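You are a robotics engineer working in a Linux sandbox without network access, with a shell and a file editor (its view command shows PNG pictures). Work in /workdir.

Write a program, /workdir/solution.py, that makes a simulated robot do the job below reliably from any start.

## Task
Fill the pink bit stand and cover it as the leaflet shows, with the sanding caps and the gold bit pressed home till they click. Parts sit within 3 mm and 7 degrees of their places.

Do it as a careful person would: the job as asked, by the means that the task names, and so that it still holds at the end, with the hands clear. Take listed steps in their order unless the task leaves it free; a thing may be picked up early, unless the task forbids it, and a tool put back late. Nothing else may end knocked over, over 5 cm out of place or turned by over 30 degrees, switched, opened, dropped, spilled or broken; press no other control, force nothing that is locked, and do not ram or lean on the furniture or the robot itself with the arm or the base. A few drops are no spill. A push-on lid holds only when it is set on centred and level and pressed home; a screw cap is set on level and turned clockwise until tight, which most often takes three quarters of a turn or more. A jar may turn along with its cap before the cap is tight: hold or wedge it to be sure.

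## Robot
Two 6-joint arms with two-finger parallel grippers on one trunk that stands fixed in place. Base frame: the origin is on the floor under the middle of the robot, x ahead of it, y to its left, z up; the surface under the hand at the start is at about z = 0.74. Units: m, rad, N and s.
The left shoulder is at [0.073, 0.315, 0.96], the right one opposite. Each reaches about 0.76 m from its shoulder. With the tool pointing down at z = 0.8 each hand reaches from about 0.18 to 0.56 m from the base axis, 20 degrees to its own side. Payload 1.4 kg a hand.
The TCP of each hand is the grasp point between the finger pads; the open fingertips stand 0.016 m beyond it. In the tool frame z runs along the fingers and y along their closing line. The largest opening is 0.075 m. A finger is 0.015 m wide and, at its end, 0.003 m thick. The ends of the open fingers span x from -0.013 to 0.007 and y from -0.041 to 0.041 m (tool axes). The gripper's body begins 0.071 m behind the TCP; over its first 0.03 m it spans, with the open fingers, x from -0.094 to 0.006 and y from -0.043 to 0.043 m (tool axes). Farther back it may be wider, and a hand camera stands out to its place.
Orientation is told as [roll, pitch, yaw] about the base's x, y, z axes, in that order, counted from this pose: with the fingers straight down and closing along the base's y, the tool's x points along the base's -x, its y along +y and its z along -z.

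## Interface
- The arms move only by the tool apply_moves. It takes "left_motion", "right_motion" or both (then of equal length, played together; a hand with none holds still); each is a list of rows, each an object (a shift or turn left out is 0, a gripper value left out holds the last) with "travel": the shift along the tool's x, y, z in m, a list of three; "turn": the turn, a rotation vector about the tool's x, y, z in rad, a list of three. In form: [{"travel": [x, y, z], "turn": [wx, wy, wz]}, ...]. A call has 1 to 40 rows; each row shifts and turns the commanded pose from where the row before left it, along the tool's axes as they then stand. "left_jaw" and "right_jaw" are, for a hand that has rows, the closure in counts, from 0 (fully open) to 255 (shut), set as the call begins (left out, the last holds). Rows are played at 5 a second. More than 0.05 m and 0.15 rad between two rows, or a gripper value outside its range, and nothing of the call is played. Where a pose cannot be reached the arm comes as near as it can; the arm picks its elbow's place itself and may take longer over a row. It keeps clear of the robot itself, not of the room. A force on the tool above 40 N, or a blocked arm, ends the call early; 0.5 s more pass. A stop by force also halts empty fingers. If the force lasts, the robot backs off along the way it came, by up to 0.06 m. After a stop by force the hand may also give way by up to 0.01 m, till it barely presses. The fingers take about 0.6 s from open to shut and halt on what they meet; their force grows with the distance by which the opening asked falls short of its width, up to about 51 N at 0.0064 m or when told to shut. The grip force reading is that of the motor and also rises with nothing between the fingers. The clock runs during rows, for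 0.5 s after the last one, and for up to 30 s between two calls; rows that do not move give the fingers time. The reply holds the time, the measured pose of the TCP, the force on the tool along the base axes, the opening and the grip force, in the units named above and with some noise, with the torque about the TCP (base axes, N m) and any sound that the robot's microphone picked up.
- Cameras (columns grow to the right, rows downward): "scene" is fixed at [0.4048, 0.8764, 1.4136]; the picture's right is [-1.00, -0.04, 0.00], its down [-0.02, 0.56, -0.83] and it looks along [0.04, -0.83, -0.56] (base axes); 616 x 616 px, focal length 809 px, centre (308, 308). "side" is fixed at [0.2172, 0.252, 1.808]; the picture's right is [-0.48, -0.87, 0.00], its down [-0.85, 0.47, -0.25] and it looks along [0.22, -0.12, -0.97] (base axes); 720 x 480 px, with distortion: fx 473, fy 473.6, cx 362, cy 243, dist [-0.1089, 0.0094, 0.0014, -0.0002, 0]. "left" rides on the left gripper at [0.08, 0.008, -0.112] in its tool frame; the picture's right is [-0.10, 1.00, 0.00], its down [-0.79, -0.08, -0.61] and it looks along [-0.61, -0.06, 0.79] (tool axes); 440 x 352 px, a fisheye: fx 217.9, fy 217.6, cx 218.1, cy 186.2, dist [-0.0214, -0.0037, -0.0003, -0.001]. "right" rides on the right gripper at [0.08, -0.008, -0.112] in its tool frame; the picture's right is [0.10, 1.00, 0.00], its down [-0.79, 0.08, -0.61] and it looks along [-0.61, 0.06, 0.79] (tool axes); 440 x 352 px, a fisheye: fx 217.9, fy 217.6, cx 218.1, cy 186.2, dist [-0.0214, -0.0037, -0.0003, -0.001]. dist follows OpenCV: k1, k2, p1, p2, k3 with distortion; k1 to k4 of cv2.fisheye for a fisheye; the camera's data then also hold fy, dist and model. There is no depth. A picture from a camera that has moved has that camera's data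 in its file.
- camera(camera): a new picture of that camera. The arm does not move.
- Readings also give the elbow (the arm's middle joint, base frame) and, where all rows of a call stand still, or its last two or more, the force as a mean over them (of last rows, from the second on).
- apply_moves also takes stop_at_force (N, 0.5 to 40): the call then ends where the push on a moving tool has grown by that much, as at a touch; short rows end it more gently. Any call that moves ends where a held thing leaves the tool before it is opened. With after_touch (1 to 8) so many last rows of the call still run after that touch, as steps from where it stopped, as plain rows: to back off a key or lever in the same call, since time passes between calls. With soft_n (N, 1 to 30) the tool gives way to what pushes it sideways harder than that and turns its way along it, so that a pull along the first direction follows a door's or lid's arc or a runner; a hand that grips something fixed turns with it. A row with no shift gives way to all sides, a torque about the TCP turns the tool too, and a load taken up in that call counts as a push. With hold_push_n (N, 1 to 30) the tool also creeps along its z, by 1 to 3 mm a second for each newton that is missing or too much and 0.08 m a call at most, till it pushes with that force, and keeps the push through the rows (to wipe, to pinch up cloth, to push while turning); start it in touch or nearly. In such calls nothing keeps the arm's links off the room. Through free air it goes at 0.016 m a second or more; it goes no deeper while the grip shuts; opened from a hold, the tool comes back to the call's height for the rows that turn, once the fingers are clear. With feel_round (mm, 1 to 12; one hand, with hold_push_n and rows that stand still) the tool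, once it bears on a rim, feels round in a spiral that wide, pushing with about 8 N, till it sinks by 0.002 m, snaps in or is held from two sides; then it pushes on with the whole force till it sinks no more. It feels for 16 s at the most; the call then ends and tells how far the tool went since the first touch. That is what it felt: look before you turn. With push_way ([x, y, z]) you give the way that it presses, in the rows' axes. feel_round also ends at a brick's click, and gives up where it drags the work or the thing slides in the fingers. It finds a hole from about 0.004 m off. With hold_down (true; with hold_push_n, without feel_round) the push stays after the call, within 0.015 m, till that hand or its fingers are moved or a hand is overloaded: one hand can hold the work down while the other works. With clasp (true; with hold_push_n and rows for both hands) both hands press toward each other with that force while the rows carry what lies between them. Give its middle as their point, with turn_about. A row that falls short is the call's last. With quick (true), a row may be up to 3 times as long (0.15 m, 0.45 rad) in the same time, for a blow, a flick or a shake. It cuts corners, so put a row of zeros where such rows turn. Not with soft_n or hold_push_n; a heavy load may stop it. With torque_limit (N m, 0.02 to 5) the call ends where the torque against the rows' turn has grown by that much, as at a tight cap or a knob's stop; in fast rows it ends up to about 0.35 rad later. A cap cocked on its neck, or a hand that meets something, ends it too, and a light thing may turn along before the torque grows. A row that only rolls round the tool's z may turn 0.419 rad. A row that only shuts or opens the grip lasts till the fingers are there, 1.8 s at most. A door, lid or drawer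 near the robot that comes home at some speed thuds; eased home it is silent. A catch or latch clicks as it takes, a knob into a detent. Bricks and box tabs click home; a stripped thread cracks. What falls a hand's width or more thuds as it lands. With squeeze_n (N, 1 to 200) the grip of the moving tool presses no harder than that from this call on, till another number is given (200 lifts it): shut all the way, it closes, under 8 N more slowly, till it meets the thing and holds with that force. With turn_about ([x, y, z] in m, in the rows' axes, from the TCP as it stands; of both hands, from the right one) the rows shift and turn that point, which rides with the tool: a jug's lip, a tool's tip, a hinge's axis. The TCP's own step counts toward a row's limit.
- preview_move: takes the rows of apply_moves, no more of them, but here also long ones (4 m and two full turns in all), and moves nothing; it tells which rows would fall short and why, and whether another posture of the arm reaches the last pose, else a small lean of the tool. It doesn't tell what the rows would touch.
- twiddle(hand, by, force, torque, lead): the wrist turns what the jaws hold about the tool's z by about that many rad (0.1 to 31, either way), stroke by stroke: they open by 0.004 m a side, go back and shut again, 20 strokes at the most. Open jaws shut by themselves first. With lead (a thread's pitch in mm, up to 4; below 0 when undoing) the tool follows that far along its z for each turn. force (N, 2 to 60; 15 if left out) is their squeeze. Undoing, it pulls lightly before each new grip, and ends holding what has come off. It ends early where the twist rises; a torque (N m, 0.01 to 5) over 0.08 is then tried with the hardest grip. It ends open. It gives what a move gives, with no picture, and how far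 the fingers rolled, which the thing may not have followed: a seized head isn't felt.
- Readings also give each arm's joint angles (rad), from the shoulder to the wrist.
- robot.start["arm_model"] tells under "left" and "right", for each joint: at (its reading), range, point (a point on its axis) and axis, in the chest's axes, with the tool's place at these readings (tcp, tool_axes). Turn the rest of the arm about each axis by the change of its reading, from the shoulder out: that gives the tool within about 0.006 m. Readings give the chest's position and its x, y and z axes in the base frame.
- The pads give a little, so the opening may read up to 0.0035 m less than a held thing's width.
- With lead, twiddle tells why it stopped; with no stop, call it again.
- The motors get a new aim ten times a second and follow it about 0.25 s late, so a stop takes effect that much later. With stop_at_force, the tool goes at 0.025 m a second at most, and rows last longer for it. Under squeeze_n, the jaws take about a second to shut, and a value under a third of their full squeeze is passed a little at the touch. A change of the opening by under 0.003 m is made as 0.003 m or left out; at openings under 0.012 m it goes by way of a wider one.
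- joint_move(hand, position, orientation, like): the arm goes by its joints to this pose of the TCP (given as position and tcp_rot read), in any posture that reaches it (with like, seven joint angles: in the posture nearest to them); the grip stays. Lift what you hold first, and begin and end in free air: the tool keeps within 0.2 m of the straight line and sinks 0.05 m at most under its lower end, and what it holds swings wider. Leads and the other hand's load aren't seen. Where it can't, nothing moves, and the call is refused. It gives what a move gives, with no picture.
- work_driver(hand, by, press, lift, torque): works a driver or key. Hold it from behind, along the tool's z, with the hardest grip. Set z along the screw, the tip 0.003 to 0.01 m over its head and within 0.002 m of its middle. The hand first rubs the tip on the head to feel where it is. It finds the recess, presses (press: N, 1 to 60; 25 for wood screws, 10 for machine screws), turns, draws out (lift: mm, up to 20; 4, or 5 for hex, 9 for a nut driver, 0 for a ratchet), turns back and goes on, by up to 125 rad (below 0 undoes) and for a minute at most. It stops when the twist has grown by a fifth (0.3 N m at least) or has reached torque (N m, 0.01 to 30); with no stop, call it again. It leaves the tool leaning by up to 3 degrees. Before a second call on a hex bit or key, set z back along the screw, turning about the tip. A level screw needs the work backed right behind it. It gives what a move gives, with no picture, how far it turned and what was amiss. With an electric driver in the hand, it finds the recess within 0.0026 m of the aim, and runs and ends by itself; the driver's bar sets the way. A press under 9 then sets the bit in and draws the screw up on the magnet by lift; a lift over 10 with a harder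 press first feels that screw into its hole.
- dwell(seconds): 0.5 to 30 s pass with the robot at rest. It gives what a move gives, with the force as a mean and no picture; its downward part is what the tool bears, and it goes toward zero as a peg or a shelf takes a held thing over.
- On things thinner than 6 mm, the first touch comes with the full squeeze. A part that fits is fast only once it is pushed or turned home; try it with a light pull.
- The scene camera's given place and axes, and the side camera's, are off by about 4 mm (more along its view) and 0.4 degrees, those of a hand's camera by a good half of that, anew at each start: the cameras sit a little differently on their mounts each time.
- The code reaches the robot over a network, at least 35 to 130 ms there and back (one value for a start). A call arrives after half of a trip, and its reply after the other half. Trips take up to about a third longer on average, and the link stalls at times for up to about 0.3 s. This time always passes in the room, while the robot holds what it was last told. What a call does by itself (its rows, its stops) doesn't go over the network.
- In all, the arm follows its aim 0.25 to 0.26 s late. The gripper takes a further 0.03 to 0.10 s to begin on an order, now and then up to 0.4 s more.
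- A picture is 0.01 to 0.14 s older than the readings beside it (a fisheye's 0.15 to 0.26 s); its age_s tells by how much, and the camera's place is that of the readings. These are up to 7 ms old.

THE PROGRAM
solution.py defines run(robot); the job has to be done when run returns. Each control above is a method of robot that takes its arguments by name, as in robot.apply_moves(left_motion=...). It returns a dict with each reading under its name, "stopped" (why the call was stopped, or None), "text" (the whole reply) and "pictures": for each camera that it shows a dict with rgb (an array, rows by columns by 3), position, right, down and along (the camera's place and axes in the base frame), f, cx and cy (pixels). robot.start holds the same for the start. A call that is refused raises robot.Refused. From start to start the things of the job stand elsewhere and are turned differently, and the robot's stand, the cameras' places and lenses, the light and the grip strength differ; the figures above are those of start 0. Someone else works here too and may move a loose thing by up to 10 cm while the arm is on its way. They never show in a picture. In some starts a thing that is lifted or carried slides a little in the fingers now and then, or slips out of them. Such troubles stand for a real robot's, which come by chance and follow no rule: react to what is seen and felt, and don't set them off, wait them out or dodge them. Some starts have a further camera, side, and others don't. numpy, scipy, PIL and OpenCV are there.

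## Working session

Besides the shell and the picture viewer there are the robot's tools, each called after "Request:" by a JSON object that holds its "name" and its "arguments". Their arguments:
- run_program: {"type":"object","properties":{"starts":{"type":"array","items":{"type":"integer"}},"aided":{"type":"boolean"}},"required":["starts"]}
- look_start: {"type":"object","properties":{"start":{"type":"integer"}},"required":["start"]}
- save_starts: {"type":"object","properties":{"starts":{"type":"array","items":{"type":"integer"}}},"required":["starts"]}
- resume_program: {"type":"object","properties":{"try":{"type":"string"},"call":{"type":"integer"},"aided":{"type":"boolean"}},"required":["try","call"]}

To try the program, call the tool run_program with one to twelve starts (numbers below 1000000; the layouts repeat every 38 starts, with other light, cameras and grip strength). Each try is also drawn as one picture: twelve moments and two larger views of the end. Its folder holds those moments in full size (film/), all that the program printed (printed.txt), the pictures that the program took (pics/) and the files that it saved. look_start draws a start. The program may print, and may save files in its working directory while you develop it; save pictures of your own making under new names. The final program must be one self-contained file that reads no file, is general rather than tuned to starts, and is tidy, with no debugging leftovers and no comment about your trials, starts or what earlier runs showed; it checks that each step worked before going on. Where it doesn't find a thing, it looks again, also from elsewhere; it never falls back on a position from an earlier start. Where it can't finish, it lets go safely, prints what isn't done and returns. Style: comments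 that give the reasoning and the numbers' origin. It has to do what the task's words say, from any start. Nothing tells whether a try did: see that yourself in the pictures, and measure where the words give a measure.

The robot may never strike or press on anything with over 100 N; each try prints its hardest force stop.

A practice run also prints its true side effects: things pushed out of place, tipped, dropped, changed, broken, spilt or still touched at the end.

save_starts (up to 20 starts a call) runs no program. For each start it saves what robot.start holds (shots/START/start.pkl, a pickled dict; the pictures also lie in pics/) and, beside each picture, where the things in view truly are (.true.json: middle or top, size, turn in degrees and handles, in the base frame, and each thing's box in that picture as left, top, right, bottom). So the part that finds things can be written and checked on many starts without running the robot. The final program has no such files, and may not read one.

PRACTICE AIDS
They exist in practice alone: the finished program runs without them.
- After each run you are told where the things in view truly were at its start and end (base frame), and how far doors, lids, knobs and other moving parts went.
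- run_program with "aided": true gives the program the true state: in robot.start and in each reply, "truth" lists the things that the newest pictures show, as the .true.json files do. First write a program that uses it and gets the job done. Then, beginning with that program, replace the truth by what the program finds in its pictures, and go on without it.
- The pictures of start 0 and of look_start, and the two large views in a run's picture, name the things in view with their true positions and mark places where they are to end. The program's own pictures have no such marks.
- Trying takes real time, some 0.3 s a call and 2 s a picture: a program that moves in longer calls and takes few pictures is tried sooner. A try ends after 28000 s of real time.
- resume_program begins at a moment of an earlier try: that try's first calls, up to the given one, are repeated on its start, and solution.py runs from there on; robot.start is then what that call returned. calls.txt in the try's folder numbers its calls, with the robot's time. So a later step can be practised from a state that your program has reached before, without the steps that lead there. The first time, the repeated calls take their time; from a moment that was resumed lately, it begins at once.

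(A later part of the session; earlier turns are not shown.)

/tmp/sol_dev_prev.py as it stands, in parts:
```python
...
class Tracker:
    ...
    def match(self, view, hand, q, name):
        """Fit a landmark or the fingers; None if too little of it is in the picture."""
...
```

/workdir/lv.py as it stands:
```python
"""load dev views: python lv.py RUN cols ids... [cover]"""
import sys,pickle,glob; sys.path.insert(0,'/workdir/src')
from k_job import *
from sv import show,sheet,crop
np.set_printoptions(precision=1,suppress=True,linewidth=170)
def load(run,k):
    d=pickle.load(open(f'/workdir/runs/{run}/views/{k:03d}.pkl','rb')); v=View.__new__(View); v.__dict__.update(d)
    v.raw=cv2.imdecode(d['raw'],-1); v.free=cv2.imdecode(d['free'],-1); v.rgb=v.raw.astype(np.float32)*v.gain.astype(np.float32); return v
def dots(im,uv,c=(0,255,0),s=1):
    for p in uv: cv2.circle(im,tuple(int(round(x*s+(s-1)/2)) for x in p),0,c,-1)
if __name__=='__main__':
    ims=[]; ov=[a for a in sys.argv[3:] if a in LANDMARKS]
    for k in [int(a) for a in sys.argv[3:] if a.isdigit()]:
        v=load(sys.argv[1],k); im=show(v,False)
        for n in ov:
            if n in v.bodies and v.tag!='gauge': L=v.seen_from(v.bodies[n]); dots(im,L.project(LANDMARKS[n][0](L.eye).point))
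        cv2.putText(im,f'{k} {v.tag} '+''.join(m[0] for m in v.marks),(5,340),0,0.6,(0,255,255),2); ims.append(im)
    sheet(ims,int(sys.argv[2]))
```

```bash
cd /workdir && grep -n "gauge\|nofingers\|=====" runs/044_start12/log.txt | head -60; grep -n "gauge\|nofingers" runs/044_start3/log.txt | head; cat gv.py; cat devkit.py
```

```text
68:===== green 1 t 89.5
214:===== orange 1 t 415.3
254:===== green 2 t 523.3
323:===== orange 2 t 690.6
335:  [v96 nofingers r  call 261]
336:  gauge: no fingers
337:  [v97 gauge r  call 265]
338:  gauge orange 0.2 foot shift [-5.7 -0.  10.1] swing -32
339:  [v98 gauge r  call 269]
340:  gauge orange 0.18 foot shift [1.5 0.  5.4] swing 4
344:===== blue 1 t 798.4
356:  [v105 nofingers r  call 300]
357:  gauge: no fingers
358:  [v106 gauge r  call 304]
359:  gauge blue 0.26 foot shift [-6.7  0.   4.1] swing -40
360:  [v107 gauge r  call 308]
361:  gauge blue 0.92 foot shift [-3.   0.   1.7] swing -3
369:===== orange 3 t 895.4
381:  [v117 nofingers r  call 347]
382:  gauge: no fingers
383:  [v118 gauge r  call 351]
384:  gauge orange 0.22 foot shift [0.4 0.  5.4] swing -20
385:  [v119 gauge r  call 355]
386:  gauge orange 0.36 foot shift [ 1.4 -0.   7.2] swing -27
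390:===== orange 4 t 988.7
402:  [v126 nofingers r  call 388]
403:  gauge: no fingers
404:  [v127 gauge r  call 392]
405:  gauge orange 0.26 foot shift [-0.4  0.   5.6] swing -14
406:  [v128 gauge r  call 396]
407:  gauge orange 0.43 foot shift [-0.   0.   1.8] swing -1
411:===== green 3 t 1083.9
946:  [v323 gauge r  call 823]
947:  gauge green 0.37 foot shift [-10.2   0.   -5.5] swing -41
948:  [v324 gauge r  call 827]
949:  gauge green 0.37 foot shift [19.6  0.  -8.5] swing 21
950:  [v325 gauge r  call 831]
951:  gauge green 0.73 foot shift [-4.1  0.  -2.1] swing -4
959:===== orange 5 t 2705.5
993:  [v344 nofingers r  call 889]
994:  gauge: no fingers
995:  [v345 gauge r  call 893]
996:  gauge orange 0.28 foot shift [-0.2  0.   5. ] swing -23
997:  [v346 gauge r  call 897]
998:  gauge orange 0.35 foot shift [1.5 0.  2.2] swing -3
1002:===== orange 6 t 2862.2
1014:  [v353 nofingers r  call 930]
1015:  gauge: no fingers
1016:  [v354 gauge r  call 934]
1017:  gauge orange 0.13 foot shift [-4. -0.  5.] swing 4
1018:  [v355 gauge r  call 938]
1019:  gauge orange 0.28 foot shift [-2.1  0.   9. ] swing -34
1023:===== orange 7 t 2969.2
1035:  [v362 nofingers r  call 969]
1036:  gauge: no fingers
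1037:  [v363 gauge r  call 973]
1038:  gauge orange 0.27 foot shift [-2.7  0.  -3.8] swing 18
1039:  [v364 gauge r  call 977]
1040:  gauge orange 0.33 foot shift [0.2 0.  6. ] swing -25
1044:===== orange 8 t 3075.0
103:  [v40 gauge r  call 123]
104:  gauge blue 0.64 foot shift [-0.1  0.   1.3] swing -1
187:  [v67 gauge r  call 227]
188:  gauge green 0.29 foot shift [-0.1 -0.   0.8] swing -7
189:  [v68 gauge r  call 231]
190:  gauge green 0.63 foot shift [1.  0.  2.7] swing 3
299:  [v116 gauge r  call 376]
300:  gauge orange 0.44 foot shift [34.9  0.  -7.3] swing 15
301:  [v117 gauge r  call 380]
302:  gauge orange 0.4 foot shift [13.2  0.  -2.3] swing 11
"""gauge crops: python gv.py RUN:id ..."""
from lv import *
PARTS=make_parts(); ims=[]
for a in sys.argv[1:]:
    run,k=a.split(':'); v=load(run,int(k))
    if v.tag=='gauge':
        im,f=crop(v,np.array([0.008,0,0.018]),0.03,260); sh,M,n=max(v.fits,key=lambda f:f[0]); L=v.seen_from(M)
        dots(im,f(carry(M,part_sides(PARTS[n],L.eye).point))[::2]); a+=' %.2f'%sh
    else:
        im,f=crop(v,carry(v.poses[v.camera],(0.012,0,0.025)),0.03,260)
    cv2.putText(im,a[4:],(3,250),0,0.45,(0,255,255),1); ims.append(im)
sheet(ims,5)
"""dev only: logging object DEV, given the solution's globals"""
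import os,pickle,time,copy,traceback,numpy as np,cv2
np.set_printoptions(precision=1,suppress=True,linewidth=200)
def key(n): return n.replace(' polisher','').replace(' brush bit','').replace(' felt bit','').replace('sanding ','').replace('drill ','').replace('clear dust ','').replace('bit ','')
class Spy:
    def __init__(s,robot,D): s.r=robot; s.D=D; s.Refused=robot.Refused; s.start=robot.start; s.n=0; s.note(robot.start)
    def note(s,r):
        if r.get('time_s',0)>s.D.cap: s.D.log('!!!!! SETBACK DEV CAP'); raise SystemExit
        for t in r.get('truth',[]): s.D.T[key(t['name'])]=t; s.D.Tn[key(t['name'])]=s.n
        odd=[l for l in r.get('text','').splitlines() if l.startswith(('heard','stopped'))]
        if 'out of reach' in r.get('text',''): s.D.log('   <<<',[l[:400] for l in r['text'].splitlines() if 'reach' in l])
        if odd or r.get('stopped'): s.D.log('   <<',s.n,odd,r.get('stopped'))
        return r
    def camera(s,camera): s.n+=1; return s.note(s.r.camera(camera=camera))
    def apply_moves(s,**k): s.n+=1; return s.note(s.r.apply_moves(**k))
    def dwell(s,**k): s.n+=1; return s.note(s.r.dwell(**k))
class Dev:
    def __init__(s,G):
        s.cap=4200; s.G=G; s.f=open('log.txt','a'); s.T={}; s.Tn={}; s.k=0; s.X=None; s.job=None; os.makedirs('views',exist_ok=True)
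        s.start=int(os.getcwd().split('start')[-1]) if 'start' in os.getcwd() else -1
    def wrap(s,robot): s.spy=Spy(robot,s); s.T0=dict(s.T); return s.spy
    def log(s,*a):
        a=[round(float(x),2) if isinstance(x,(float,np.floating)) else x for x in a]
        print(*a,file=s.f,flush=True)
    def save(s,v,tag,**extra):
        rig=s.job.rig; d=dict(v.__dict__); d.pop('rgb'); d['shared']={}; d['raw']=cv2.imencode('.png',v.raw)[1]; d['free']=cv2.imencode('.png',v.free)[1]
        d.update(gain=rig.gain[v.camera].copy(),poses={h:rig.pose(h) for h in rig.q},openings={h:rig.opening(h) for h in rig.q},bodies={n:rig.tracker.body(n) for n in rig.tracker.anchor},
                 tag=tag,truth=dict(s.T),X=s.world(),call=s.spy.n,parts={n:(p.centre,p.axis) for n,p in s.job.parts.items()},**extra)
        s.k+=1; pickle.dump(d,open(f'views/{s.k:03d}.pkl','wb')); s.log(f'  [v{s.k} {tag} {v.camera[0]} {"".join(m[0] for m in v.marks)} call {s.spy.n}]')
    def view(s,v,scene): s.save(v,'look')
    def snap(s,hand,tag,scene): s.save(s.job.rig.picture(hand),tag)
    def world(s):
        G=s.G; T=s.job.tracker
        if 'stand' in s.T and 'stand' in T.anchor and (s.X is None or s.k<16):
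            st=s.T['stand']; S=T.body('stand')
            c=[G['flat_frame'](*st['centre'][:2],st['yaw']*G['DEG']+k*np.pi)@G['frame'](None,(-0.0243,0,0)) for k in (0,1)]
            St=min(c,key=lambda M:G['gap'](M,S)[1]); s.X=G['flat_frame'](S[0,3],S[1,3],np.arctan2(S[1,0],S[0,0]))@G['inverse'](St)
        return s.X
    def true(s,name):
        if name not in s.T or s.world() is None: return None
        t=s.T[name]; y=np.radians(t['yaw']+90); tl=np.radians(t['tilt'])
        return s.G['carry'](s.X,t['centre']),s.X[:3,:3]@np.array([np.cos(y)*np.sin(tl),np.sin(y)*np.sin(tl),np.cos(tl)]),t
    def fit(s,part,fit,scene):
        t=s.true(part.name); e=''
        if t: e=f'err {(part.point(part.length/2)-t[0])*1000} tilt {t[2]["tilt"]}'
        s.log('  fit',part.name,f'm{fit.merit:.2f}',(part.centre*1000).round().astype(int).tolist(),part.axis.round(2).tolist(),e)
    def plan(s,tag,part,p):
        if p.pose is None: return s.log(tag,part.name,'none')
        s.log(tag,part.name,p.hand,f'risk {p.risk:.2f} slant {s.G["slant_of"](p.held)*57.3:.0f} w {p.width*1000:.1f} open {p.opening*1000:.0f} z',p.pose[:3,2].round(2).tolist(),'foot',p.held[:3,3]*1000,'h',s.G['height_of_hand'](p.pose[None],p.opening)*1000)
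    def gauge(s,view,fits,grip,width):
        if view is None: return s.log('  gauge: no fingers')
        s.save(view,'gauge',expected=grip.held,width=width,fits=[(a,M,p.name) for a,M,p in fits])
        for a,M,p in fits: s.log('  gauge',p.name,round(a,2),'foot shift',(M[:3,3]-grip.held[:3,3])*1000,'swing',round((s.G['slant_of'](M)-s.G['slant_of'](grip.held))*57.3))
    def truth(s,part,job,foot): return ''
    def cover(s,tag,job):
        t=s.true('cover'); C=job.tracker.body('cover'); e=''
        if t: e=f'err {(s.G["carry"](C,(0,0,0.0375))-t[0])*1000} yaw {(np.degrees(np.arctan2(C[1,0],C[0,0])-np.arctan2(s.X[1,0],s.X[0,0]))-t[2]["yaw"]+90)%180-90:.1f} tilt {np.degrees(s.G["angle"](C[:3,2],(0,0,1))):.1f}/{t[2]["tilt"]}'
        s.log('  cover',tag,(C[:3,3]*1000).round(1).tolist(),e)
    def draw(s,job,ahead,drawn,tray):
        rig=job.rig; h=job.grip.hand; t=s.T.get(job.part.name,{}); G=s.G
        s.log('draw t',round(rig.reply['time_s']),'ahead',round(ahead*1000,1),'drawn',round(drawn*1000,1),'F',rig.reply[h+'_contact_force'],'pin',rig.push(G['OTHER'][h]),'op',rig.opening(h)*1000,'tilt',np.degrees(G['angle'](tray[:3,2],(0,0,1))),'true',t.get('centre'),t.get('tilt'),'ref',s.T.get('small mandrel',{}).get('centre'))
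```

```bash
cd /workdir && sed -n 1,100p lv.py; python gv.py 044_start12:96 044_start12:97 044_start12:98 044_start12:105 044_start12:106 044_start12:107 044_start12:117 044_start12:118 044_start12:119 044_start12:325 044_start3:40 044_start3:67 044_start3:68 044_start3:116 044_start3:117
```

```text
"""load dev views: python lv.py RUN cols ids... [cover]"""
import sys,pickle,glob; sys.path.insert(0,'/workdir/src')
from k_job import *
from sv import show,sheet,crop
np.set_printoptions(precision=1,suppress=True,linewidth=170)
def load(run,k):
    d=pickle.load(open(f'/workdir/runs/{run}/views/{k:03d}.pkl','rb')); v=View.__new__(View); v.__dict__.update(d)
    v.raw=cv2.imdecode(d['raw'],-1); v.free=cv2.imdecode(d['free'],-1); v.rgb=v.raw.astype(np.float32)*v.gain.astype(np.float32); return v
def dots(im,uv,c=(0,255,0),s=1):
    for p in uv: cv2.circle(im,tuple(int(round(x*s+(s-1)/2)) for x in p),0,c,-1)
if __name__=='__main__':
    ims=[]; ov=[a for a in sys.argv[3:] if a in LANDMARKS]
    for k in [int(a) for a in sys.argv[3:] if a.isdigit()]:
        v=load(sys.argv[1],k); im=show(v,False)
        for n in ov:
            if n in v.bodies and v.tag!='gauge': L=v.seen_from(v.bodies[n]); dots(im,L.project(LANDMARKS[n][0](L.eye).point))
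        cv2.putText(im,f'{k} {v.tag} '+''.join(m[0] for m in v.marks),(5,340),0,0.6,(0,255,255),2); ims.append(im)
    sheet(ims,int(sys.argv[2]))
```

View /workdir/view/a.png

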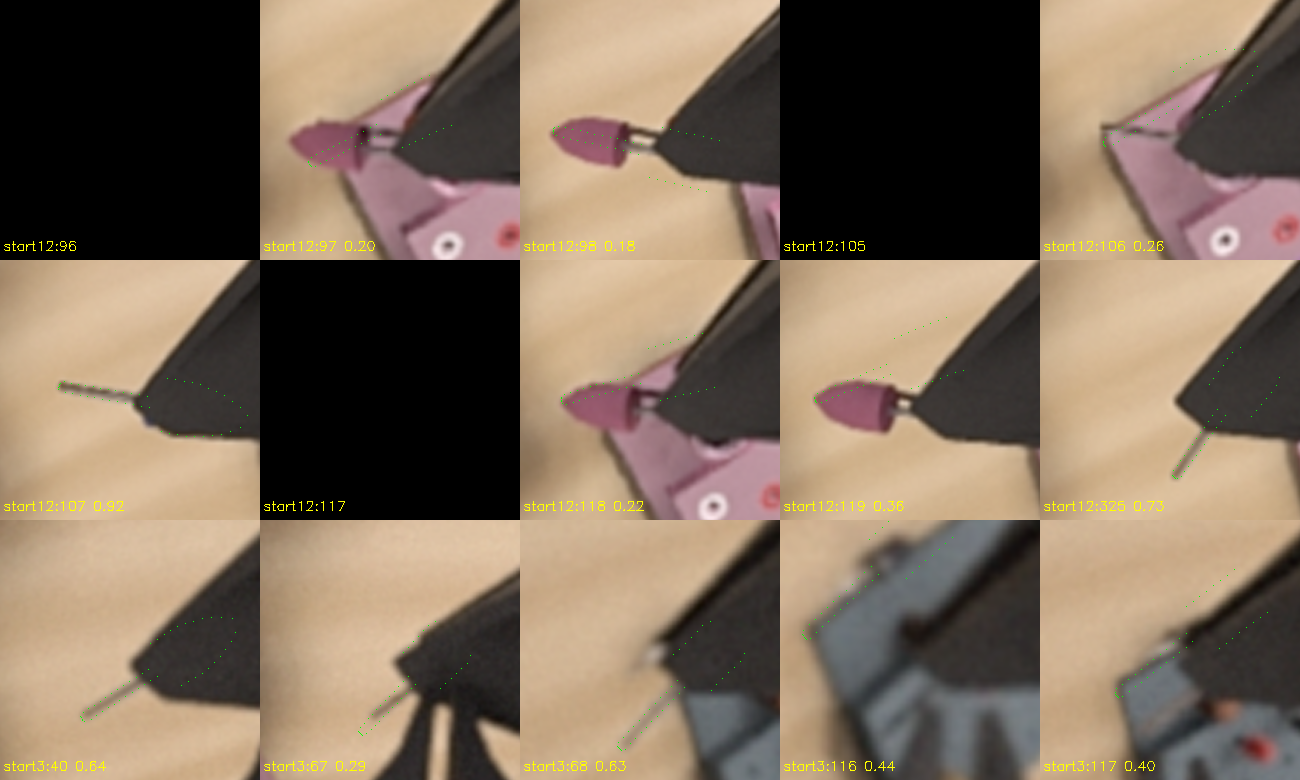

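```bash
cd /workdir && grep -v "no clear way" runs/044_start12/log.txt | sed -n 1,45p | cut -c1-200; sed -n 214,254p runs/044_start12/log.txt | cut -c1-200;  sed -n 323,344p runs/044_start12/log.txt | cut -c1-200; python lv.py 044_start12 3 8 9 10 11 12 13 96 97 98
```

```text
  [v1 look l t call 4]
  [v2 look l t call 6]
  [v3 look l s call 8]
  [v4 look l st call 10]
  [v5 look r st call 13]
  [v6 look r st call 15]
  [v7 look r sp call 17]
  [v8 look r spt call 19]
  [v9 look r c call 21]
  [v10 look r cs call 23]
  [v11 look l ts call 26]
  [v12 look l t call 28]
  [v13 look l ts call 30]
  [v14 look l ts call 32]
  [v15 look l t call 34]
  [v16 look l t call 36]
  fit orange m0.60 [584, 213, 746] [-0.96, -0.28, -0.0] err [-2.1  1.5  0. ] tilt 90
  fit blue m0.49 [634, 273, 746] [0.37, 0.93, -0.06] err [-11.  -17.1   0.6] tilt 90
  fit green m0.80 [503, 236, 779] [0.0, 0.0, 1.0] err [-2.6  1.3  0.3] tilt 2
  fit yellow m0.61 [545, 309, 779] [0.0, 0.0, 1.0] err [-3.1  1.3 -0.7] tilt 0
  fit pink m0.53 [634, 249, 746] [0.98, 0.2, -0.03] err [-0.   2.4 -0.7] tilt 93
  fit white m0.70 [513, 341, 779] [0.0, 0.0, 1.0] err [-3.6  1.2 -0.7] tilt 0
  fit purple m0.73 [545, 276, 781] [0.0, 0.0, 1.0] err [-2.4  0.9 -0.2] tilt 0
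  fit red m0.59 [513, 277, 778] [0.0, 0.0, 1.0] err [-2.7  0.8 -0.2] tilt 0
  fit small cap m0.58 [476, 253, 753] [0.0, 0.0, 1.0] err [-2.6  0.6 -0.3] tilt 0
  fit medium cap m0.59 [477, 333, 755] [0.0, 0.0, 1.0] err [-3.3  0.6 -0.1] tilt 0
  fit large cap m0.51 [459, 369, 748] [-1.0, 0.03, -0.02] 
  fit small mandrel m0.57 [577, 276, 779] [0.0, 0.0, 1.0] err [-2.5  0.9 -0.2] tilt 0
  fit medium mandrel m0.60 [506, 398, 745] [-0.96, 0.26, -0.06] err [-3.7 -0.1 -0.2] tilt 94
  fit large mandrel m0.48 [637, 335, 746] [-0.28, 0.96, -0.04] err [-2.9  1.9 -1. ] tilt 93
  fit gold m0.55 [544, 244, 778] [0.0, 0.0, 1.0] 
===== green 1 t 89.5
  [v17 look l t call 38]
  [v18 look l st call 40]
  [v19 look l st call 42]
  fit green m0.84 [503, 236, 779] [0.0, 0.0, 1.0] err [-2.5  1.4  0.3] tilt 2
options [(np.float64(0.01), 'green', True)]
take green left risk 0.01 slant -1 w 12.0 open 29 z [-0.01, -0.02, -1.0] foot [-2.2  0.  37.8] h [27.1]
  [v20 look l ts call 44]
recheck 0.74 1.0 [-0.4 -0.8  0. ] ['tray', 'stand']
miss [ 0.2 -0.   0.7] push 1.1
  [v21 down l  call 48]
width 10.7 planned 12.0
  [v22 look l  call 50]
   tray share 0.41 24.81
===== orange 1 t 415.3
  [v56 look l  call 121]
  [v57 look l s call 123]
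  [v58 look l s call 125]
  [v59 look l s call 127]
  [v60 look l ts call 129]
  fit orange m0.78 [585, 204, 746] [-0.99, -0.16, 0.0] err [-2.4  2.3 -0. ] tilt 90
  fit green m0.55 [509, 209, 776] [-0.3, 0.26, 0.92] err [ 2.2 -0.2 -2. ] tilt 4
  [v61 look l ts call 131]
  [v62 look l ts call 133]
  [v63 look l t call 135]
  [v64 look l ts call 137]
  [v65 look l ts call 139]
  [v66 look l ts call 141]
  fit blue m0.57 [632, 268, 746] [-0.41, -0.91, -0.02] err [-3.5  1.4  0.2] tilt 90
  fit yellow m0.71 [508, 287, 779] [0.0, 0.0, 1.0] err [-2.9  1.2 -0.8] tilt 2
  fit pink m0.64 [612, 215, 746] [1.0, 0.1, 0.0] err [-1.1  1.5 -0. ] tilt 90
  fit white m0.74 [467, 300, 779] [0.0, 0.0, 1.0] err [-2.2  0.1 -0.8] tilt 3
  fit purple m0.77 [524, 257, 781] [0.0, 0.0, 1.0] err [-2.2  0.6 -1.3] tilt 3
  fit red m0.64 [494, 244, 778] [0.0, 0.0, 1.0] err [-3.4  0.4 -0.3] tilt 4
  fit small cap m0.53 [416, 262, 745] [-0.86, -0.51, -0.0] err [-1.4  1.  -0.2] tilt 90
  fit medium cap m0.49 [484, 373, 746] [0.12, 0.99, -0.01] err [-4.2  0.3 -0.6] tilt 90
  fit large cap m0.45 [458, 370, 748] [-1.0, -0.06, -0.0] 
  fit small mandrel m0.57 [553, 275, 778] [0.0, 0.0, 1.0] err [-2.1  1.8 -1.3] tilt 3
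  fit medium mandrel m0.79 [506, 399, 745] [-0.97, 0.22, -0.04] err [-3.3  1.2 -0.6] tilt 94
  fit large mandrel m0.53 [637, 335, 746] [-0.4, 0.92, 0.0] err [-0.8  2.2 -1.8] tilt 93
  fit gold m0.68 [539, 230, 778] [0.0, 0.0, 1.0] 
  [v67 look l st call 143]
  [v68 look l t call 145]
  [v69 look l st call 147]
  fit orange m0.76 [585, 203, 746] [-0.99, -0.17, 0.01] err [-2.2  1.3 -0. ] tilt 90
options [(np.float64(2.1), 'orange', True), (np.float64(0.16), 'orange', False)]
take orange left risk 0.06 slant -75 w 12.0 open 30 z [0.24, 0.03, -0.97] foot [-29.9   0.   20.5] h [1.2]
  [v70 look l ts call 149]
recheck 0.57 1.0 [-0.8 -0.4  0. ] ['tray', 'stand']
miss [-0.2  0.  -0.3] push -0.6
  [v71 down l  call 156]
width 12.8 planned 12.0
lay orange left risk 0.06 slant -75 w 12.0 open 18 z [-0.04, 0.25, -0.97] foot [-29.9   0.   20.5] h [2.]
  [v72 look l  call 161]
===== green 2 t 523.3
===== orange 2 t 690.6
  [v91 look l s call 239]
  [v92 look l  call 241]
  [v93 look l  call 243]
  fit orange m0.69 [350, 452, 746] [0.17, -0.98, 0.0] err [-4.4 -0.7 -0. ] tilt 90
options [(np.float64(0.06), 'orange', True)]
take orange left risk 0.06 slant 53 w 12.0 open 28 z [-0.1, 0.59, -0.8] foot [24.2  0.  30.6] h [1.4]
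  [v94 look l  call 246]
recheck 0.68 1.0 [-0. -0.  0.] []
miss [ 0.5 -0.1 -0.1] push 3.7
  [v95 down l  call 253]
width 12.8 planned 12.0
  [v96 nofingers r  call 261]
  gauge: no fingers
  [v97 gauge r  call 265]
  gauge orange 0.2 foot shift [-5.7 -0.  10.1] swing -32
  [v98 gauge r  call 269]
  gauge orange 0.18 foot shift [1.5 0.  5.4] swing 4
!!!!! SETBACK how the orange is held is not to be seen
lay orange left risk 0.06 slant 53 w 12.0 open 18 z [0.1, -0.59, -0.8] foot [24.2  0.  30.6] h [2.2]
  [v99 look l  call 272]
===== blue 1 t 798.4
```

View /workdir/view/a.png

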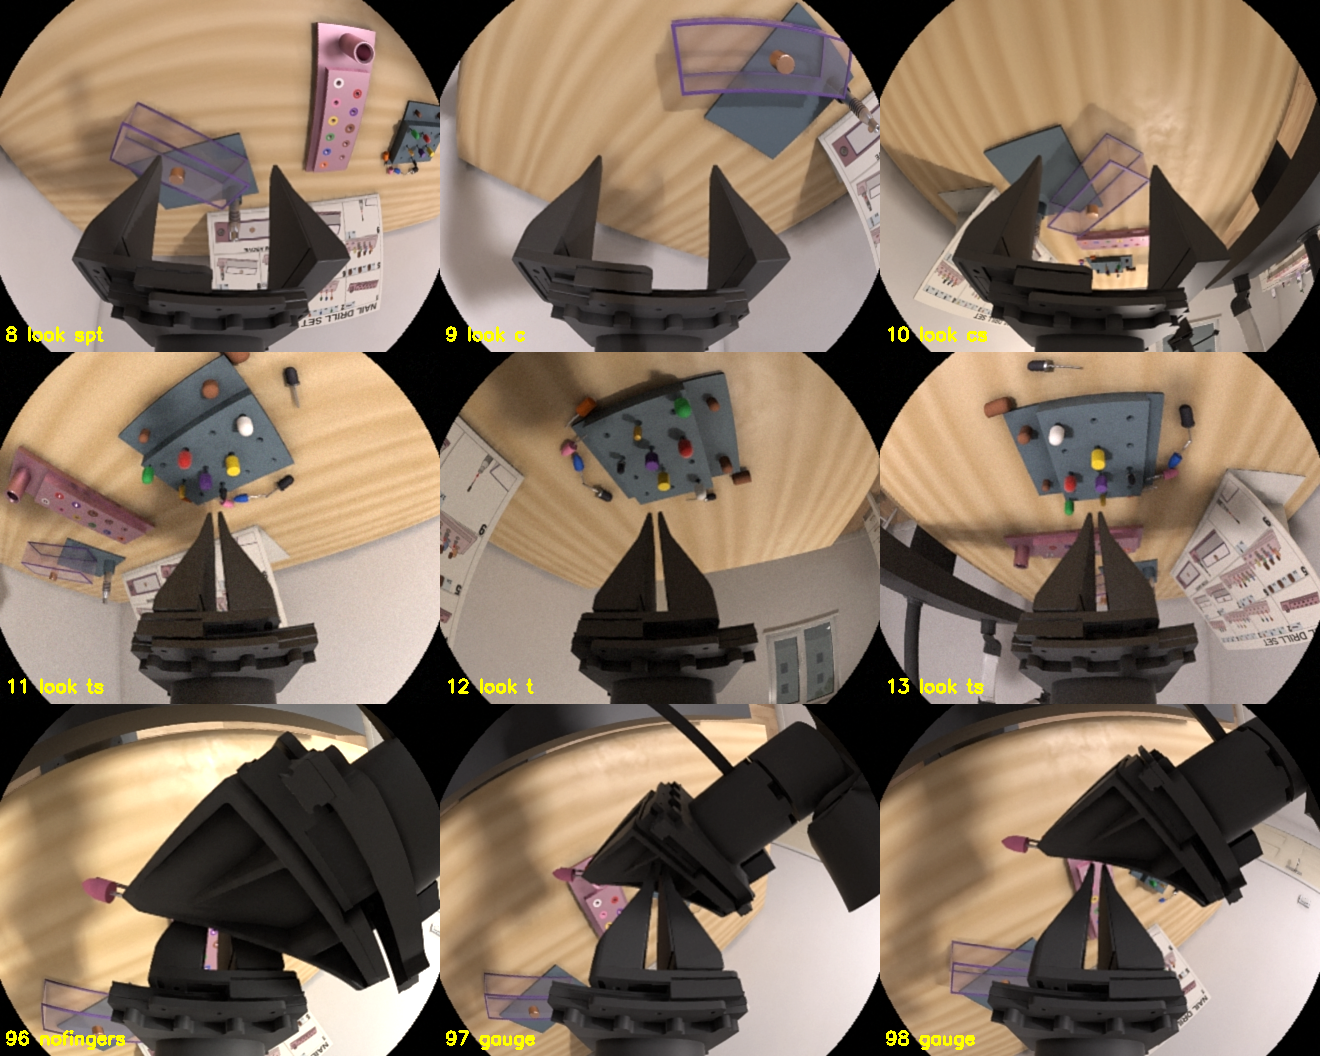

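```bash
cd /workdir && cat src/b_arm.py src/e_room.py; python - <<'E'
import glob,re,collections
D=collections.defaultdict(list)
for f in glob.glob('/workdir/runs/04[1-4]_*/log.txt'):
    n=None
    for l in open(f):
        if l.startswith('take'): n=l.split(' risk')[0].rsplit(' ',1)[0][5:]
        m=re.match(r'width (\S+) planned (\S+)',l)
        if m: D[n,m[2]].append(round(float(m[1])-float(m[2]),1))
for k in sorted(D): print(k,sorted(D[k]))
E
```

```text
from a_base import *


# ---------------------------------------------------------------- the arms
# Lengths and ranges are those of robot.start["arm_model"]. Both arms are built alike: a turn about
# the upright, three pitch joints, a yaw joint and a roll, whose axis passes 44 mm beside the TCP.

SHOULDER = {"left": np.array([0.06, 0.3, 0.96]), "right": np.array([0.06, -0.3, 0.96])}
UPPER_ARM, FOREARM, FOREARM_RISE, WRIST, HAND, HAND_OFFSET = 0.264, 0.245, 0.06, 0.074, 0.1663, 0.044
JOINT_AXES = (2, 1, 1, 1, 2, 0)
ELBOW_KINK = np.arctan2(FOREARM_RISE, FOREARM)
LOW_LIMIT = np.array([-2.0, -1.536, ELBOW_KINK + 0.2 - np.pi / 2, -1.536, -1.536, -2.06])
HIGH_LIMIT = np.array([2.0, 1.75, 1.48, 1.536, 1.536, 2.06])       # any lower, the upper arm would meet the plinth


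def spin(axis, angles):
    """Frames turned about one of their own axes, for an array of angles."""
    M = np.zeros(np.shape(angles) + (4, 4))
    a, b = (axis + 1) % 3, (axis + 2) % 3
    M[..., axis, axis] = M[..., 3, 3] = 1
    M[..., a, a] = M[..., b, b] = np.cos(angles)
    M[..., b, a] = np.sin(angles)
    M[..., a, b] = -M[..., b, a]
    return M


def twist_slopes(M, point):
    """Shift of a point and turn (world axes) for each of the six small motions of frame M."""
    R = M[:3, :3]
    return np.block([[R, cross(R.T, point - M[:3, 3]).T], [np.zeros((3, 3)), R]])


class Arm:
    """Kinematics of one arm, as its motors read it and as it truly is. The difference is a small
    motion ahead of each joint, one at the TCP and one at the camera's mount."""

    def __init__(self, hand):
        self.shoulder = SHOULDER[hand]
        steps = (self.shoulder, (0.02, 0, 0), (0, 0, UPPER_ARM), (FOREARM, 0, FOREARM_RISE), (WRIST, 0, 0), (0, 0, 0))
        self.links = [frame(None, p) for p in steps] + [frame(rot(EY * np.pi / 2), (HAND, 0, -HAND_OFFSET))]
        self.mount = np.eye(4)             # the camera in the tool's frame, as it is given
        self.set_errors(np.zeros(48))

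    def set_errors(self, x):
        small = [nudge(v) for v in x.reshape(8, 6)]
        self.true_links = [link @ e for link, e in zip(self.links, small)]
        self.true_mount = self.mount @ small[7]

    def chain(self, q, links):
        """The frames ahead of the six joints, then the tool's. q may hold many postures."""
        frames = [links[0]]
        for i, axis in enumerate(JOINT_AXES):
            frames.append(frames[-1] @ spin(axis, q[..., i]) @ links[i + 1])
        return frames

    def read_pose(self, q):
        return self.chain(q, self.links)[-1]

    def pose(self, q):
        return self.chain(q, self.true_links)[-1]

    def jacobian(self, q, point):
        frames = self.chain(q, self.true_links)
        return np.stack([twist_slopes(M, point)[:, 3 + axis] for M, axis in zip(frames, JOINT_AXES)], 1)

    def read_angles(self, M):
        """The posture (elbow up) in which the motors read the pose M."""
        x, z = M[..., :3, 0], M[..., :3, 2]
        w = M[..., :3, 3] - HAND * z - HAND_OFFSET * x - self.shoulder
        base = np.arctan2(w[..., 1], w[..., 0])
        R = spin(2, -base)[..., :3, :3] @ M[..., :3, :3]
        pitch = np.arctan2(-R[..., 2, 2], R[..., 0, 2])
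        yaw = np.arcsin(np.clip(R[..., 1, 2], -1, 1))
        R = (spin(2, -yaw) @ spin(1, -pitch))[..., :3, :3] @ R
        roll = np.arctan2(R[..., 1, 0], -R[..., 2, 0])
        out = np.hypot(w[..., 0], w[..., 1]) - 0.02 - WRIST * np.cos(pitch)
        up = w[..., 2] + WRIST * np.sin(pitch)
        fore = np.hypot(FOREARM, FOREARM_RISE)
        bend = np.arccos(np.clip((out * out + up * up - UPPER_ARM ** 2 - fore ** 2) / (2 * UPPER_ARM * fore), -1, 1))
        lean = np.arctan2(out, up) - np.arctan2(fore * np.sin(bend), UPPER_ARM + fore * np.cos(bend))
        elbow = bend + ELBOW_KINK - np.pi / 2
        return np.stack([base, lean, elbow, pitch - lean - elbow, yaw, roll], -1)

    def angles(self, M, passes=4):
        """The posture in which the tool truly has the pose M; each pass gains a digit."""
        q = self.read_angles(M)
        for _ in range(passes):
            q = self.read_angles(self.read_pose(q) @ np.linalg.inv(self.pose(q)) @ M)
        return q


def leeway(q):
    """Least distance of a posture from the joints' limits; negative if it is out of reach."""
    return np.minimum(q - LOW_LIMIT, HIGH_LIMIT - q).min(-1)


def limited(q, present):
    """Postures held within the limits. A joint that has sagged beyond its own is not jerked back."""
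    return np.clip(q, np.minimum(LOW_LIMIT + 0.01, present), np.maximum(HIGH_LIMIT - 0.01, present))


def reading_pose(reply, hand):
    roll, pitch, yaw = reply[hand + "_tcp_rot"]
    return frame(rot(UP * yaw) @ rot(EY * pitch) @ rot(EX * roll) @ DOWN_POSE, reply[hand + "_position"])


# ---------------------------------------------------------------- the shape of a hand
# From the robot's data and from pictures that one hand took of the other. A finger is a wedge:
# straight on the camera's side, flaring on the other, and thicker toward its root.

TIP, FINGER_EDGE, WIDE_OPEN = 0.016, 0.0065, 0.075
FINGER_Z = np.array([-0.071, -0.052, -0.046, -0.033, -0.012, 0.004, TIP])
FINGER_FLARE = np.array([-0.094, -0.094, -0.072, -0.050, -0.030, -0.016, -0.003])
FINGER_THICK = np.array([0.030, 0.027, 0.023, 0.0165, 0.0075, 0.0046, 0.0025])
HAND_BOXES = [Box((-0.094, -0.050, -0.100), (0.007, 0.050, -0.062)),      # body
              Box((-0.076, -0.032, -0.200), (-0.012, 0.032, -0.100)),     # motor and roll joint
              Box((-0.012, -0.010, -0.130), (0.070, 0.010, -0.112)),      # camera's boom
              Box((0.070, -0.020, -0.137), (0.102, 0.020, -0.103))]       # camera
# A rougher cover of the same, to keep the two arms apart: x, y, z and radius.
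HAND_BALLS = np.array([(-3, 0, 0, 20), (-15, 0, -28, 35), (-15, 25, -70, 42), (-15, -25, -70, 42), (-70, 25, -72, 42),
                       (-70, -25, -72, 42), (-44, 0, -125, 48), (-44, 0, -170, 50), (30, 0, -121, 25),
                       (86, 0, -120, 31)]) * MM


def within_pad(p):
    """How far points (tool frame) lie inside the fingers' side view; 0.7 is the cosine of the flare."""
    x, z = p[..., 0], p[..., 2]
    return np.minimum(np.minimum(FINGER_EDGE - x, TIP - z), 0.7 * (x - np.interp(z, FINGER_Z, FINGER_FLARE)))


def finger_distance(p, opening):
    """Signed distance of points (tool frame) from the nearer finger."""
    y, z = np.abs(p[..., 1]) - opening / 2, p[..., 2]
    a = np.maximum(-within_pad(p), FINGER_Z[0] - z)
    b = np.maximum(-y, 0.95 * (y - np.interp(z, FINGER_Z, FINGER_THICK)))
    return np.hypot(np.maximum(a, 0), np.maximum(b, 0)) + np.minimum(np.maximum(a, b), 0)


def hand_distance(p, opening):
    d = finger_distance(p, opening)
    behind = p[..., 2] < -0.02
    d[behind] = np.min([d[behind]] + [box.distance(p[behind]) for box in HAND_BOXES], 0)
    return d


def shut_hand():
    """Points on the edges of a shut hand, dense at the fingertips, and how each moves as it opens."""
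    rows = []
    for z in (TIP, 0.012, 0.007, 0.001, -0.005, -0.012, -0.022, -0.033, -0.046, -0.052):
        flare, thick = np.interp(z, FINGER_Z, FINGER_FLARE), np.interp(z, FINGER_Z, FINGER_THICK)
        rows += [(x, side * y, z, side / 2) for x in np.linspace(flare, FINGER_EDGE, 3)
                 for y in (0, thick) for side in (-1, 1)]
    for box in HAND_BOXES:
        xs, ys, zs = np.linspace(box.low, box.high, 3).T
        rows += [(x, y, z, 0) for x in xs for y in ys for z in zs]
    rows = np.array(rows)
    return rows[:, :3], rows[:, 3:] * EY


SHUT_HAND, HAND_SPREAD = shut_hand()


def hand_points(opening):
    return SHUT_HAND + np.asarray(opening)[..., None, None] * HAND_SPREAD
from d_track import *


# ---------------------------------------------------------------- keeping clear

def tool_axes(azimuth, tilt, roll=0.0):
    """Tool orientations: pointing down, then swung by tilt toward the azimuth with the camera's side
    low (a negative tilt leans back, with the fingers' flare low), then rolled out of that plane."""
    azimuth, tilt, roll = np.broadcast_arrays(azimuth, tilt, roll)
    return spin(2, azimuth) @ spin(0, roll) @ spin(1, -tilt) @ frame(DOWN_POSE)


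def placed(turns, points, origin=(0, 0, 0)):
    """Poses with these orientations whose point origin (tool frame) lies at the points."""
    M = np.array(turns)
    M[..., :3, 3] = points - M[..., :3, :3] @ np.asarray(origin, float)
    return M


def inverse_all(poses):
    M = np.zeros_like(poses)
    M[..., :3, :3], M[..., 3, 3] = np.swapaxes(poses[..., :3, :3], -1, -2), 1
    M[..., :3, 3] = -(poses[..., None, :3, 3] @ poses[..., :3, :3])[..., 0, :]
    return M


def carry_all(poses, points):
    return points @ np.swapaxes(poses[..., :3, :3], -1, -2) + poses[..., None, :3, 3]


def bearing(hand, point):
    """Azimuth of a point from a hand's shoulder."""
    d = point - SHOULDER[hand]
    return np.arctan2(d[1], d[0])


def box_balls(box, step=6 * MM):
    """Points along a box's upper edges, which a flat side of the hand may meet between its own points."""
    (x0, y0, _), (x1, y1, z) = box.low, box.high
    p = [(x, y, z) for x in np.arange(x0, x1, step) for y in (y0, y1)]
    p += [(x, y, z) for y in np.arange(y0, y1, step) for x in (x0, x1)]
    return np.c_[carry(box.M, p), np.zeros(len(p))]


class Room:
    """Obstacles above the table: boxes, and balls as rows of x, y, z and radius."""

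    def __init__(self, boxes=(), balls=()):
        self.boxes = list(boxes)
        self.balls = np.concatenate([np.zeros((0, 4)), *balls])

    def near(self, point, reach):
        return Room([box for box in self.boxes if box.distance(point) < reach],
                    [self.balls[norm(self.balls[:, :3] - point) < reach]])

    def distance(self, points):
        d = np.full(points.shape[:-1], 1.0)
        for box in self.boxes:
            d = np.minimum(d, box.distance(points))
        if len(self.balls):
            d = np.minimum(d, (norm(points[..., None, :] - self.balls[:, :3]) - self.balls[:, 3]).min(-1))
        return d

    def clearance(self, poses, opening, enough=0.03):
        """Least distance of a hand in each pose from the obstacles, counted up to enough."""
        least, opening = np.full(len(poses), enough), np.broadcast_to(opening, len(poses))
        if self.boxes:
            points = carry_all(poses, hand_points(opening))
            tops = [box.corners()[:, 2].max() + enough for box in self.boxes]
            pose, k = np.nonzero(points[..., 2] < max(tops))
            points = points[pose, k]
            for box, top in zip(self.boxes, tops):
                low = points[:, 2] < top
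                np.minimum.at(least, pose[low], box.distance(points[low]))
        # Most balls are plainly beyond the fingertips or beside the fingers.
        p = self.balls[:, :3] @ poses[:, :3, :3] - poses[:, None, :3, 3] @ poses[:, :3, :3]
        reach, back = enough + self.balls[:, 3], TIP - p[..., 2]
        pose, k = np.nonzero((back > -reach) & (np.abs(p[..., 1]) < opening[:, None] / 2 + 0.6 * back + 2 * reach))
        np.minimum.at(least, pose, hand_distance(p[pose, k], opening[pose]) - self.balls[k, 3])
        return least


def height_of_hand(poses, opening):
    """Height of a hand's lowest point over the table."""
    up = poses[:, 2, :3]
    return (up @ SHUT_HAND.T + (up * np.reshape(opening, (-1, 1))) @ HAND_SPREAD.T).min(1) + poses[:, 2, 3] - TABLE


def arm_balls(arm, q):
    """Balls that enclose an arm from its elbow to the fingertips, for many postures."""
    frames = arm.chain(q, arm.true_links)
    elbow, wrist, yaw = (frames[i][..., :3, 3] for i in (2, 3, 4))
    links = np.stack([elbow + t * (wrist - elbow) for t in (0, 0.25, 0.5, 0.75, 1)] + [yaw], -2)
    centres = np.concatenate([links, carry_all(frames[-1], HAND_BALLS[:, :3])], -2)
    radii = np.r_[[0.055] * 6, HAND_BALLS[:, 3]]
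    return np.concatenate([centres, np.broadcast_to(radii[:, None], centres.shape[:-1] + (1,))], -1)


def ball_gap(a, b):
    return (norm(a[..., :, None, :3] - b[..., None, :, :3]) - a[..., :, None, 3] - b[..., None, :, 3]).min((-1, -2))
('blue', '12.0') [-1.8, -1.8, -1.6, -1.5, -1.5, -1.4, -1.4, -1.4, -1.4, -1.3, -1.3, -1.3, -1.3, -1.2, -1.2, -1.2, -1.1, -1.1, -1.1, -1.1, -1.1, -1.0, -1.0, -1.0, -0.8, -0.8, 1.3]
('blue', '2.4') [-1.4, -1.2]
('blue', '47.0') [-1.0]
('gold', '40.0') [-26.8, -0.9]
('gold', '6.6') [-6.5, -6.5, -6.5, -6.5, -2.6, -1.7, -1.6, -1.6, -1.6, -1.6, -1.5, -1.5, -1.5, -1.5, -1.5, -1.5, -1.4, -1.4, -1.4, -1.4, -1.4, -1.4, -1.4, -1.3, -1.3, -1.3, -1.2, -1.1, -1.1, -1.1, -1.1]
('green', '12.0') [-1.5, -1.5, -1.5, -1.4, -1.3, -1.3, -1.3, -1.3, -1.2, -1.2, -1.2, -1.2, -1.1, -1.1, -1.1, -1.1, -1.1, -1.1, -1.0, -1.0, -1.0, -0.7, -0.7, -0.7, -0.7, -0.7, 0.4]
('green', '2.4') [-1.2, -1.0]
('green', '42.0') [-0.9, -0.9, -0.8]
('handpiece', '19.4') [-1.7, -1.5, -1.2, -1.0, -0.8, -0.7, -0.7, -0.7, -0.7, -0.7, -0.6, -0.6, -0.6, -0.6, -0.6, -0.6, -0.5]
('large cap', '15.6') [-0.8, -0.6, -0.6, -0.6, -0.6, -0.6, -0.5, -0.5, -0.5, -0.5, -0.5, -0.5, -0.5, -0.5, -0.4, -0.4, -0.4, -0.4, -0.4, -0.4, -0.3, -0.3, -0.3, -0.2, -0.2, -0.1]
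('large cap', '24.0') [-0.7]
('large mandrel', '12.4') [-12.3, -0.4, -0.4, -0.3, -0.2, -0.2, -0.2, -0.2, -0.2, -0.2, -0.2, -0.2, -0.2, -0.2, -0.1, 0.0, 0.0, 0.0, 1.2, 1.4]
('large mandrel', '2.4') [-2.3, -2.3, -1.3, -1.3, -1.3, -1.2, -1.1, -1.1, -1.0, -1.0]
('medium cap', '12.6') [-0.7, -0.7, -0.7, -0.7, -0.7, -0.7, -0.7, -0.6, -0.6, -0.6, -0.6, -0.6, -0.6, -0.6, -0.6, -0.6, -0.6, -0.6, -0.5, -0.4, -0.4, -0.4, -0.4, -0.4]
('medium cap', '19.0') [-0.8]
('medium mandrel', '2.4') [-2.3, -2.3, -1.3, -1.3, -1.2, -1.2]
('medium mandrel', '9.4') [-0.3, -0.3, -0.2, -0.2, -0.2, -0.1, -0.1, 0.0, 0.0, 0.0, 0.0, 0.1, 0.1, 0.1, 0.1, 0.1, 0.2, 0.2, 0.9, 1.6, 1.6]
('orange', '12.0') [-1.6, -1.6, -1.5, -1.5, -1.5, -1.5, -1.5, -1.5, -1.4, -1.3, -1.3, -1.3, -1.2, -1.2, -1.1, -1.1, -1.1, -1.0, -1.0, -1.0, -1.0, -0.8, -0.8, -0.7, -0.7, 0.8, 0.8, 0.8, 0.8, 0.8, 0.8, 0.8, 0.8, 1.0]
('orange', '2.4') [-2.3, -1.2, -1.1, -1.1]
('orange', '42.0') [-41.9, -26.7, -0.8]
('pink', '12.0') [-11.9, -11.9, -2.1, -1.6, -1.5, -1.5, -1.5, -1.5, -1.5, -1.5, -1.5, -1.5, -1.4, -1.4, -1.4, -1.4, -1.3, -1.3, -1.3, -1.3, -1.3, -1.3, -1.2, -1.1, -1.1, -1.1, -1.1, -1.0, -1.0, -1.0, -0.8, -0.8, -0.8, -0.5, 0.8]
('pink', '2.4') [-1.2, -1.1, -1.1]
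('pink', '47.0') [-5.2, -1.2]
('purple', '12.0') [-1.7, -1.6, -1.6, -1.6, -1.6, -1.5, -1.5, -1.5, -1.5, -1.5, -1.5, -1.4, -1.4, -1.4, -1.4, -1.3, -1.3, -1.3, -1.3, -1.3, -1.2, -1.0]
('purple', '2.4') [-1.6]
('red', '13.0') [-1.8, -1.8, -1.7, -1.6, -1.6, -1.6, -1.5, -1.5, -1.4, -1.4, -1.4, -1.4, -1.4, -1.4, -1.4, -1.4, -1.4, -1.0]
('red', '2.4') [-1.5]
('red', '41.0') [-1.4]
('small cap', '14.6') [-0.3, -0.2, -0.2, 0.3, 0.5]
('small cap', '9.6') [-9.5, -9.5, -9.5, -9.5, -1.0, -0.9, -0.9, -0.9, -0.9, -0.8, -0.8, -0.8, -0.8, -0.8, -0.8, -0.8, -0.8, -0.8, -0.8, -0.8, -0.8, -0.8, -0.8, -0.8, -0.7, -0.7, -0.7, -0.7, -0.7, -0.7, -0.6, -0.6, -0.6, -0.6, -0.6, -0.6, -0.6, -0.6, -0.4, 5.0, 5.2, 5.4, 5.5]
('small mandrel', '6.6') [-0.3, -0.3, -0.3, -0.3, -0.3, -0.2, -0.2, -0.2, -0.2, -0.2, -0.1, -0.1, -0.1, -0.1, -0.1, 1.4]
('small mandrel', '9.0') [-1.2]
('white', '12.0') [-1.6, -1.4, -1.4, -1.4, -1.3, -1.3, -1.3, -1.3, -1.3, -1.2, -1.1, -1.1, -1.1, -1.1, -1.1, -1.0, -1.0, -1.0, -0.9, -0.8]
('white', '2.4') [-1.3]
('white', '42.0') [-1.1, -1.0]
('yellow', '12.0') [-1.6, -1.5, -1.5, -1.5, -1.4, -1.4, -1.4, -1.4, -1.3, -1.3, -1.3, -1.3, -1.3, -1.2, -1.2, -1.2, -1.1, -1.1, -1.1, -1.1, -1.1, -1.1, -1.0, -1.0, -1.0, -1.0, -0.8]
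('yellow', '2.4') [-1.2, -1.2, -1.2, -1.1]
('yellow', '42.0') [-0.9]
```

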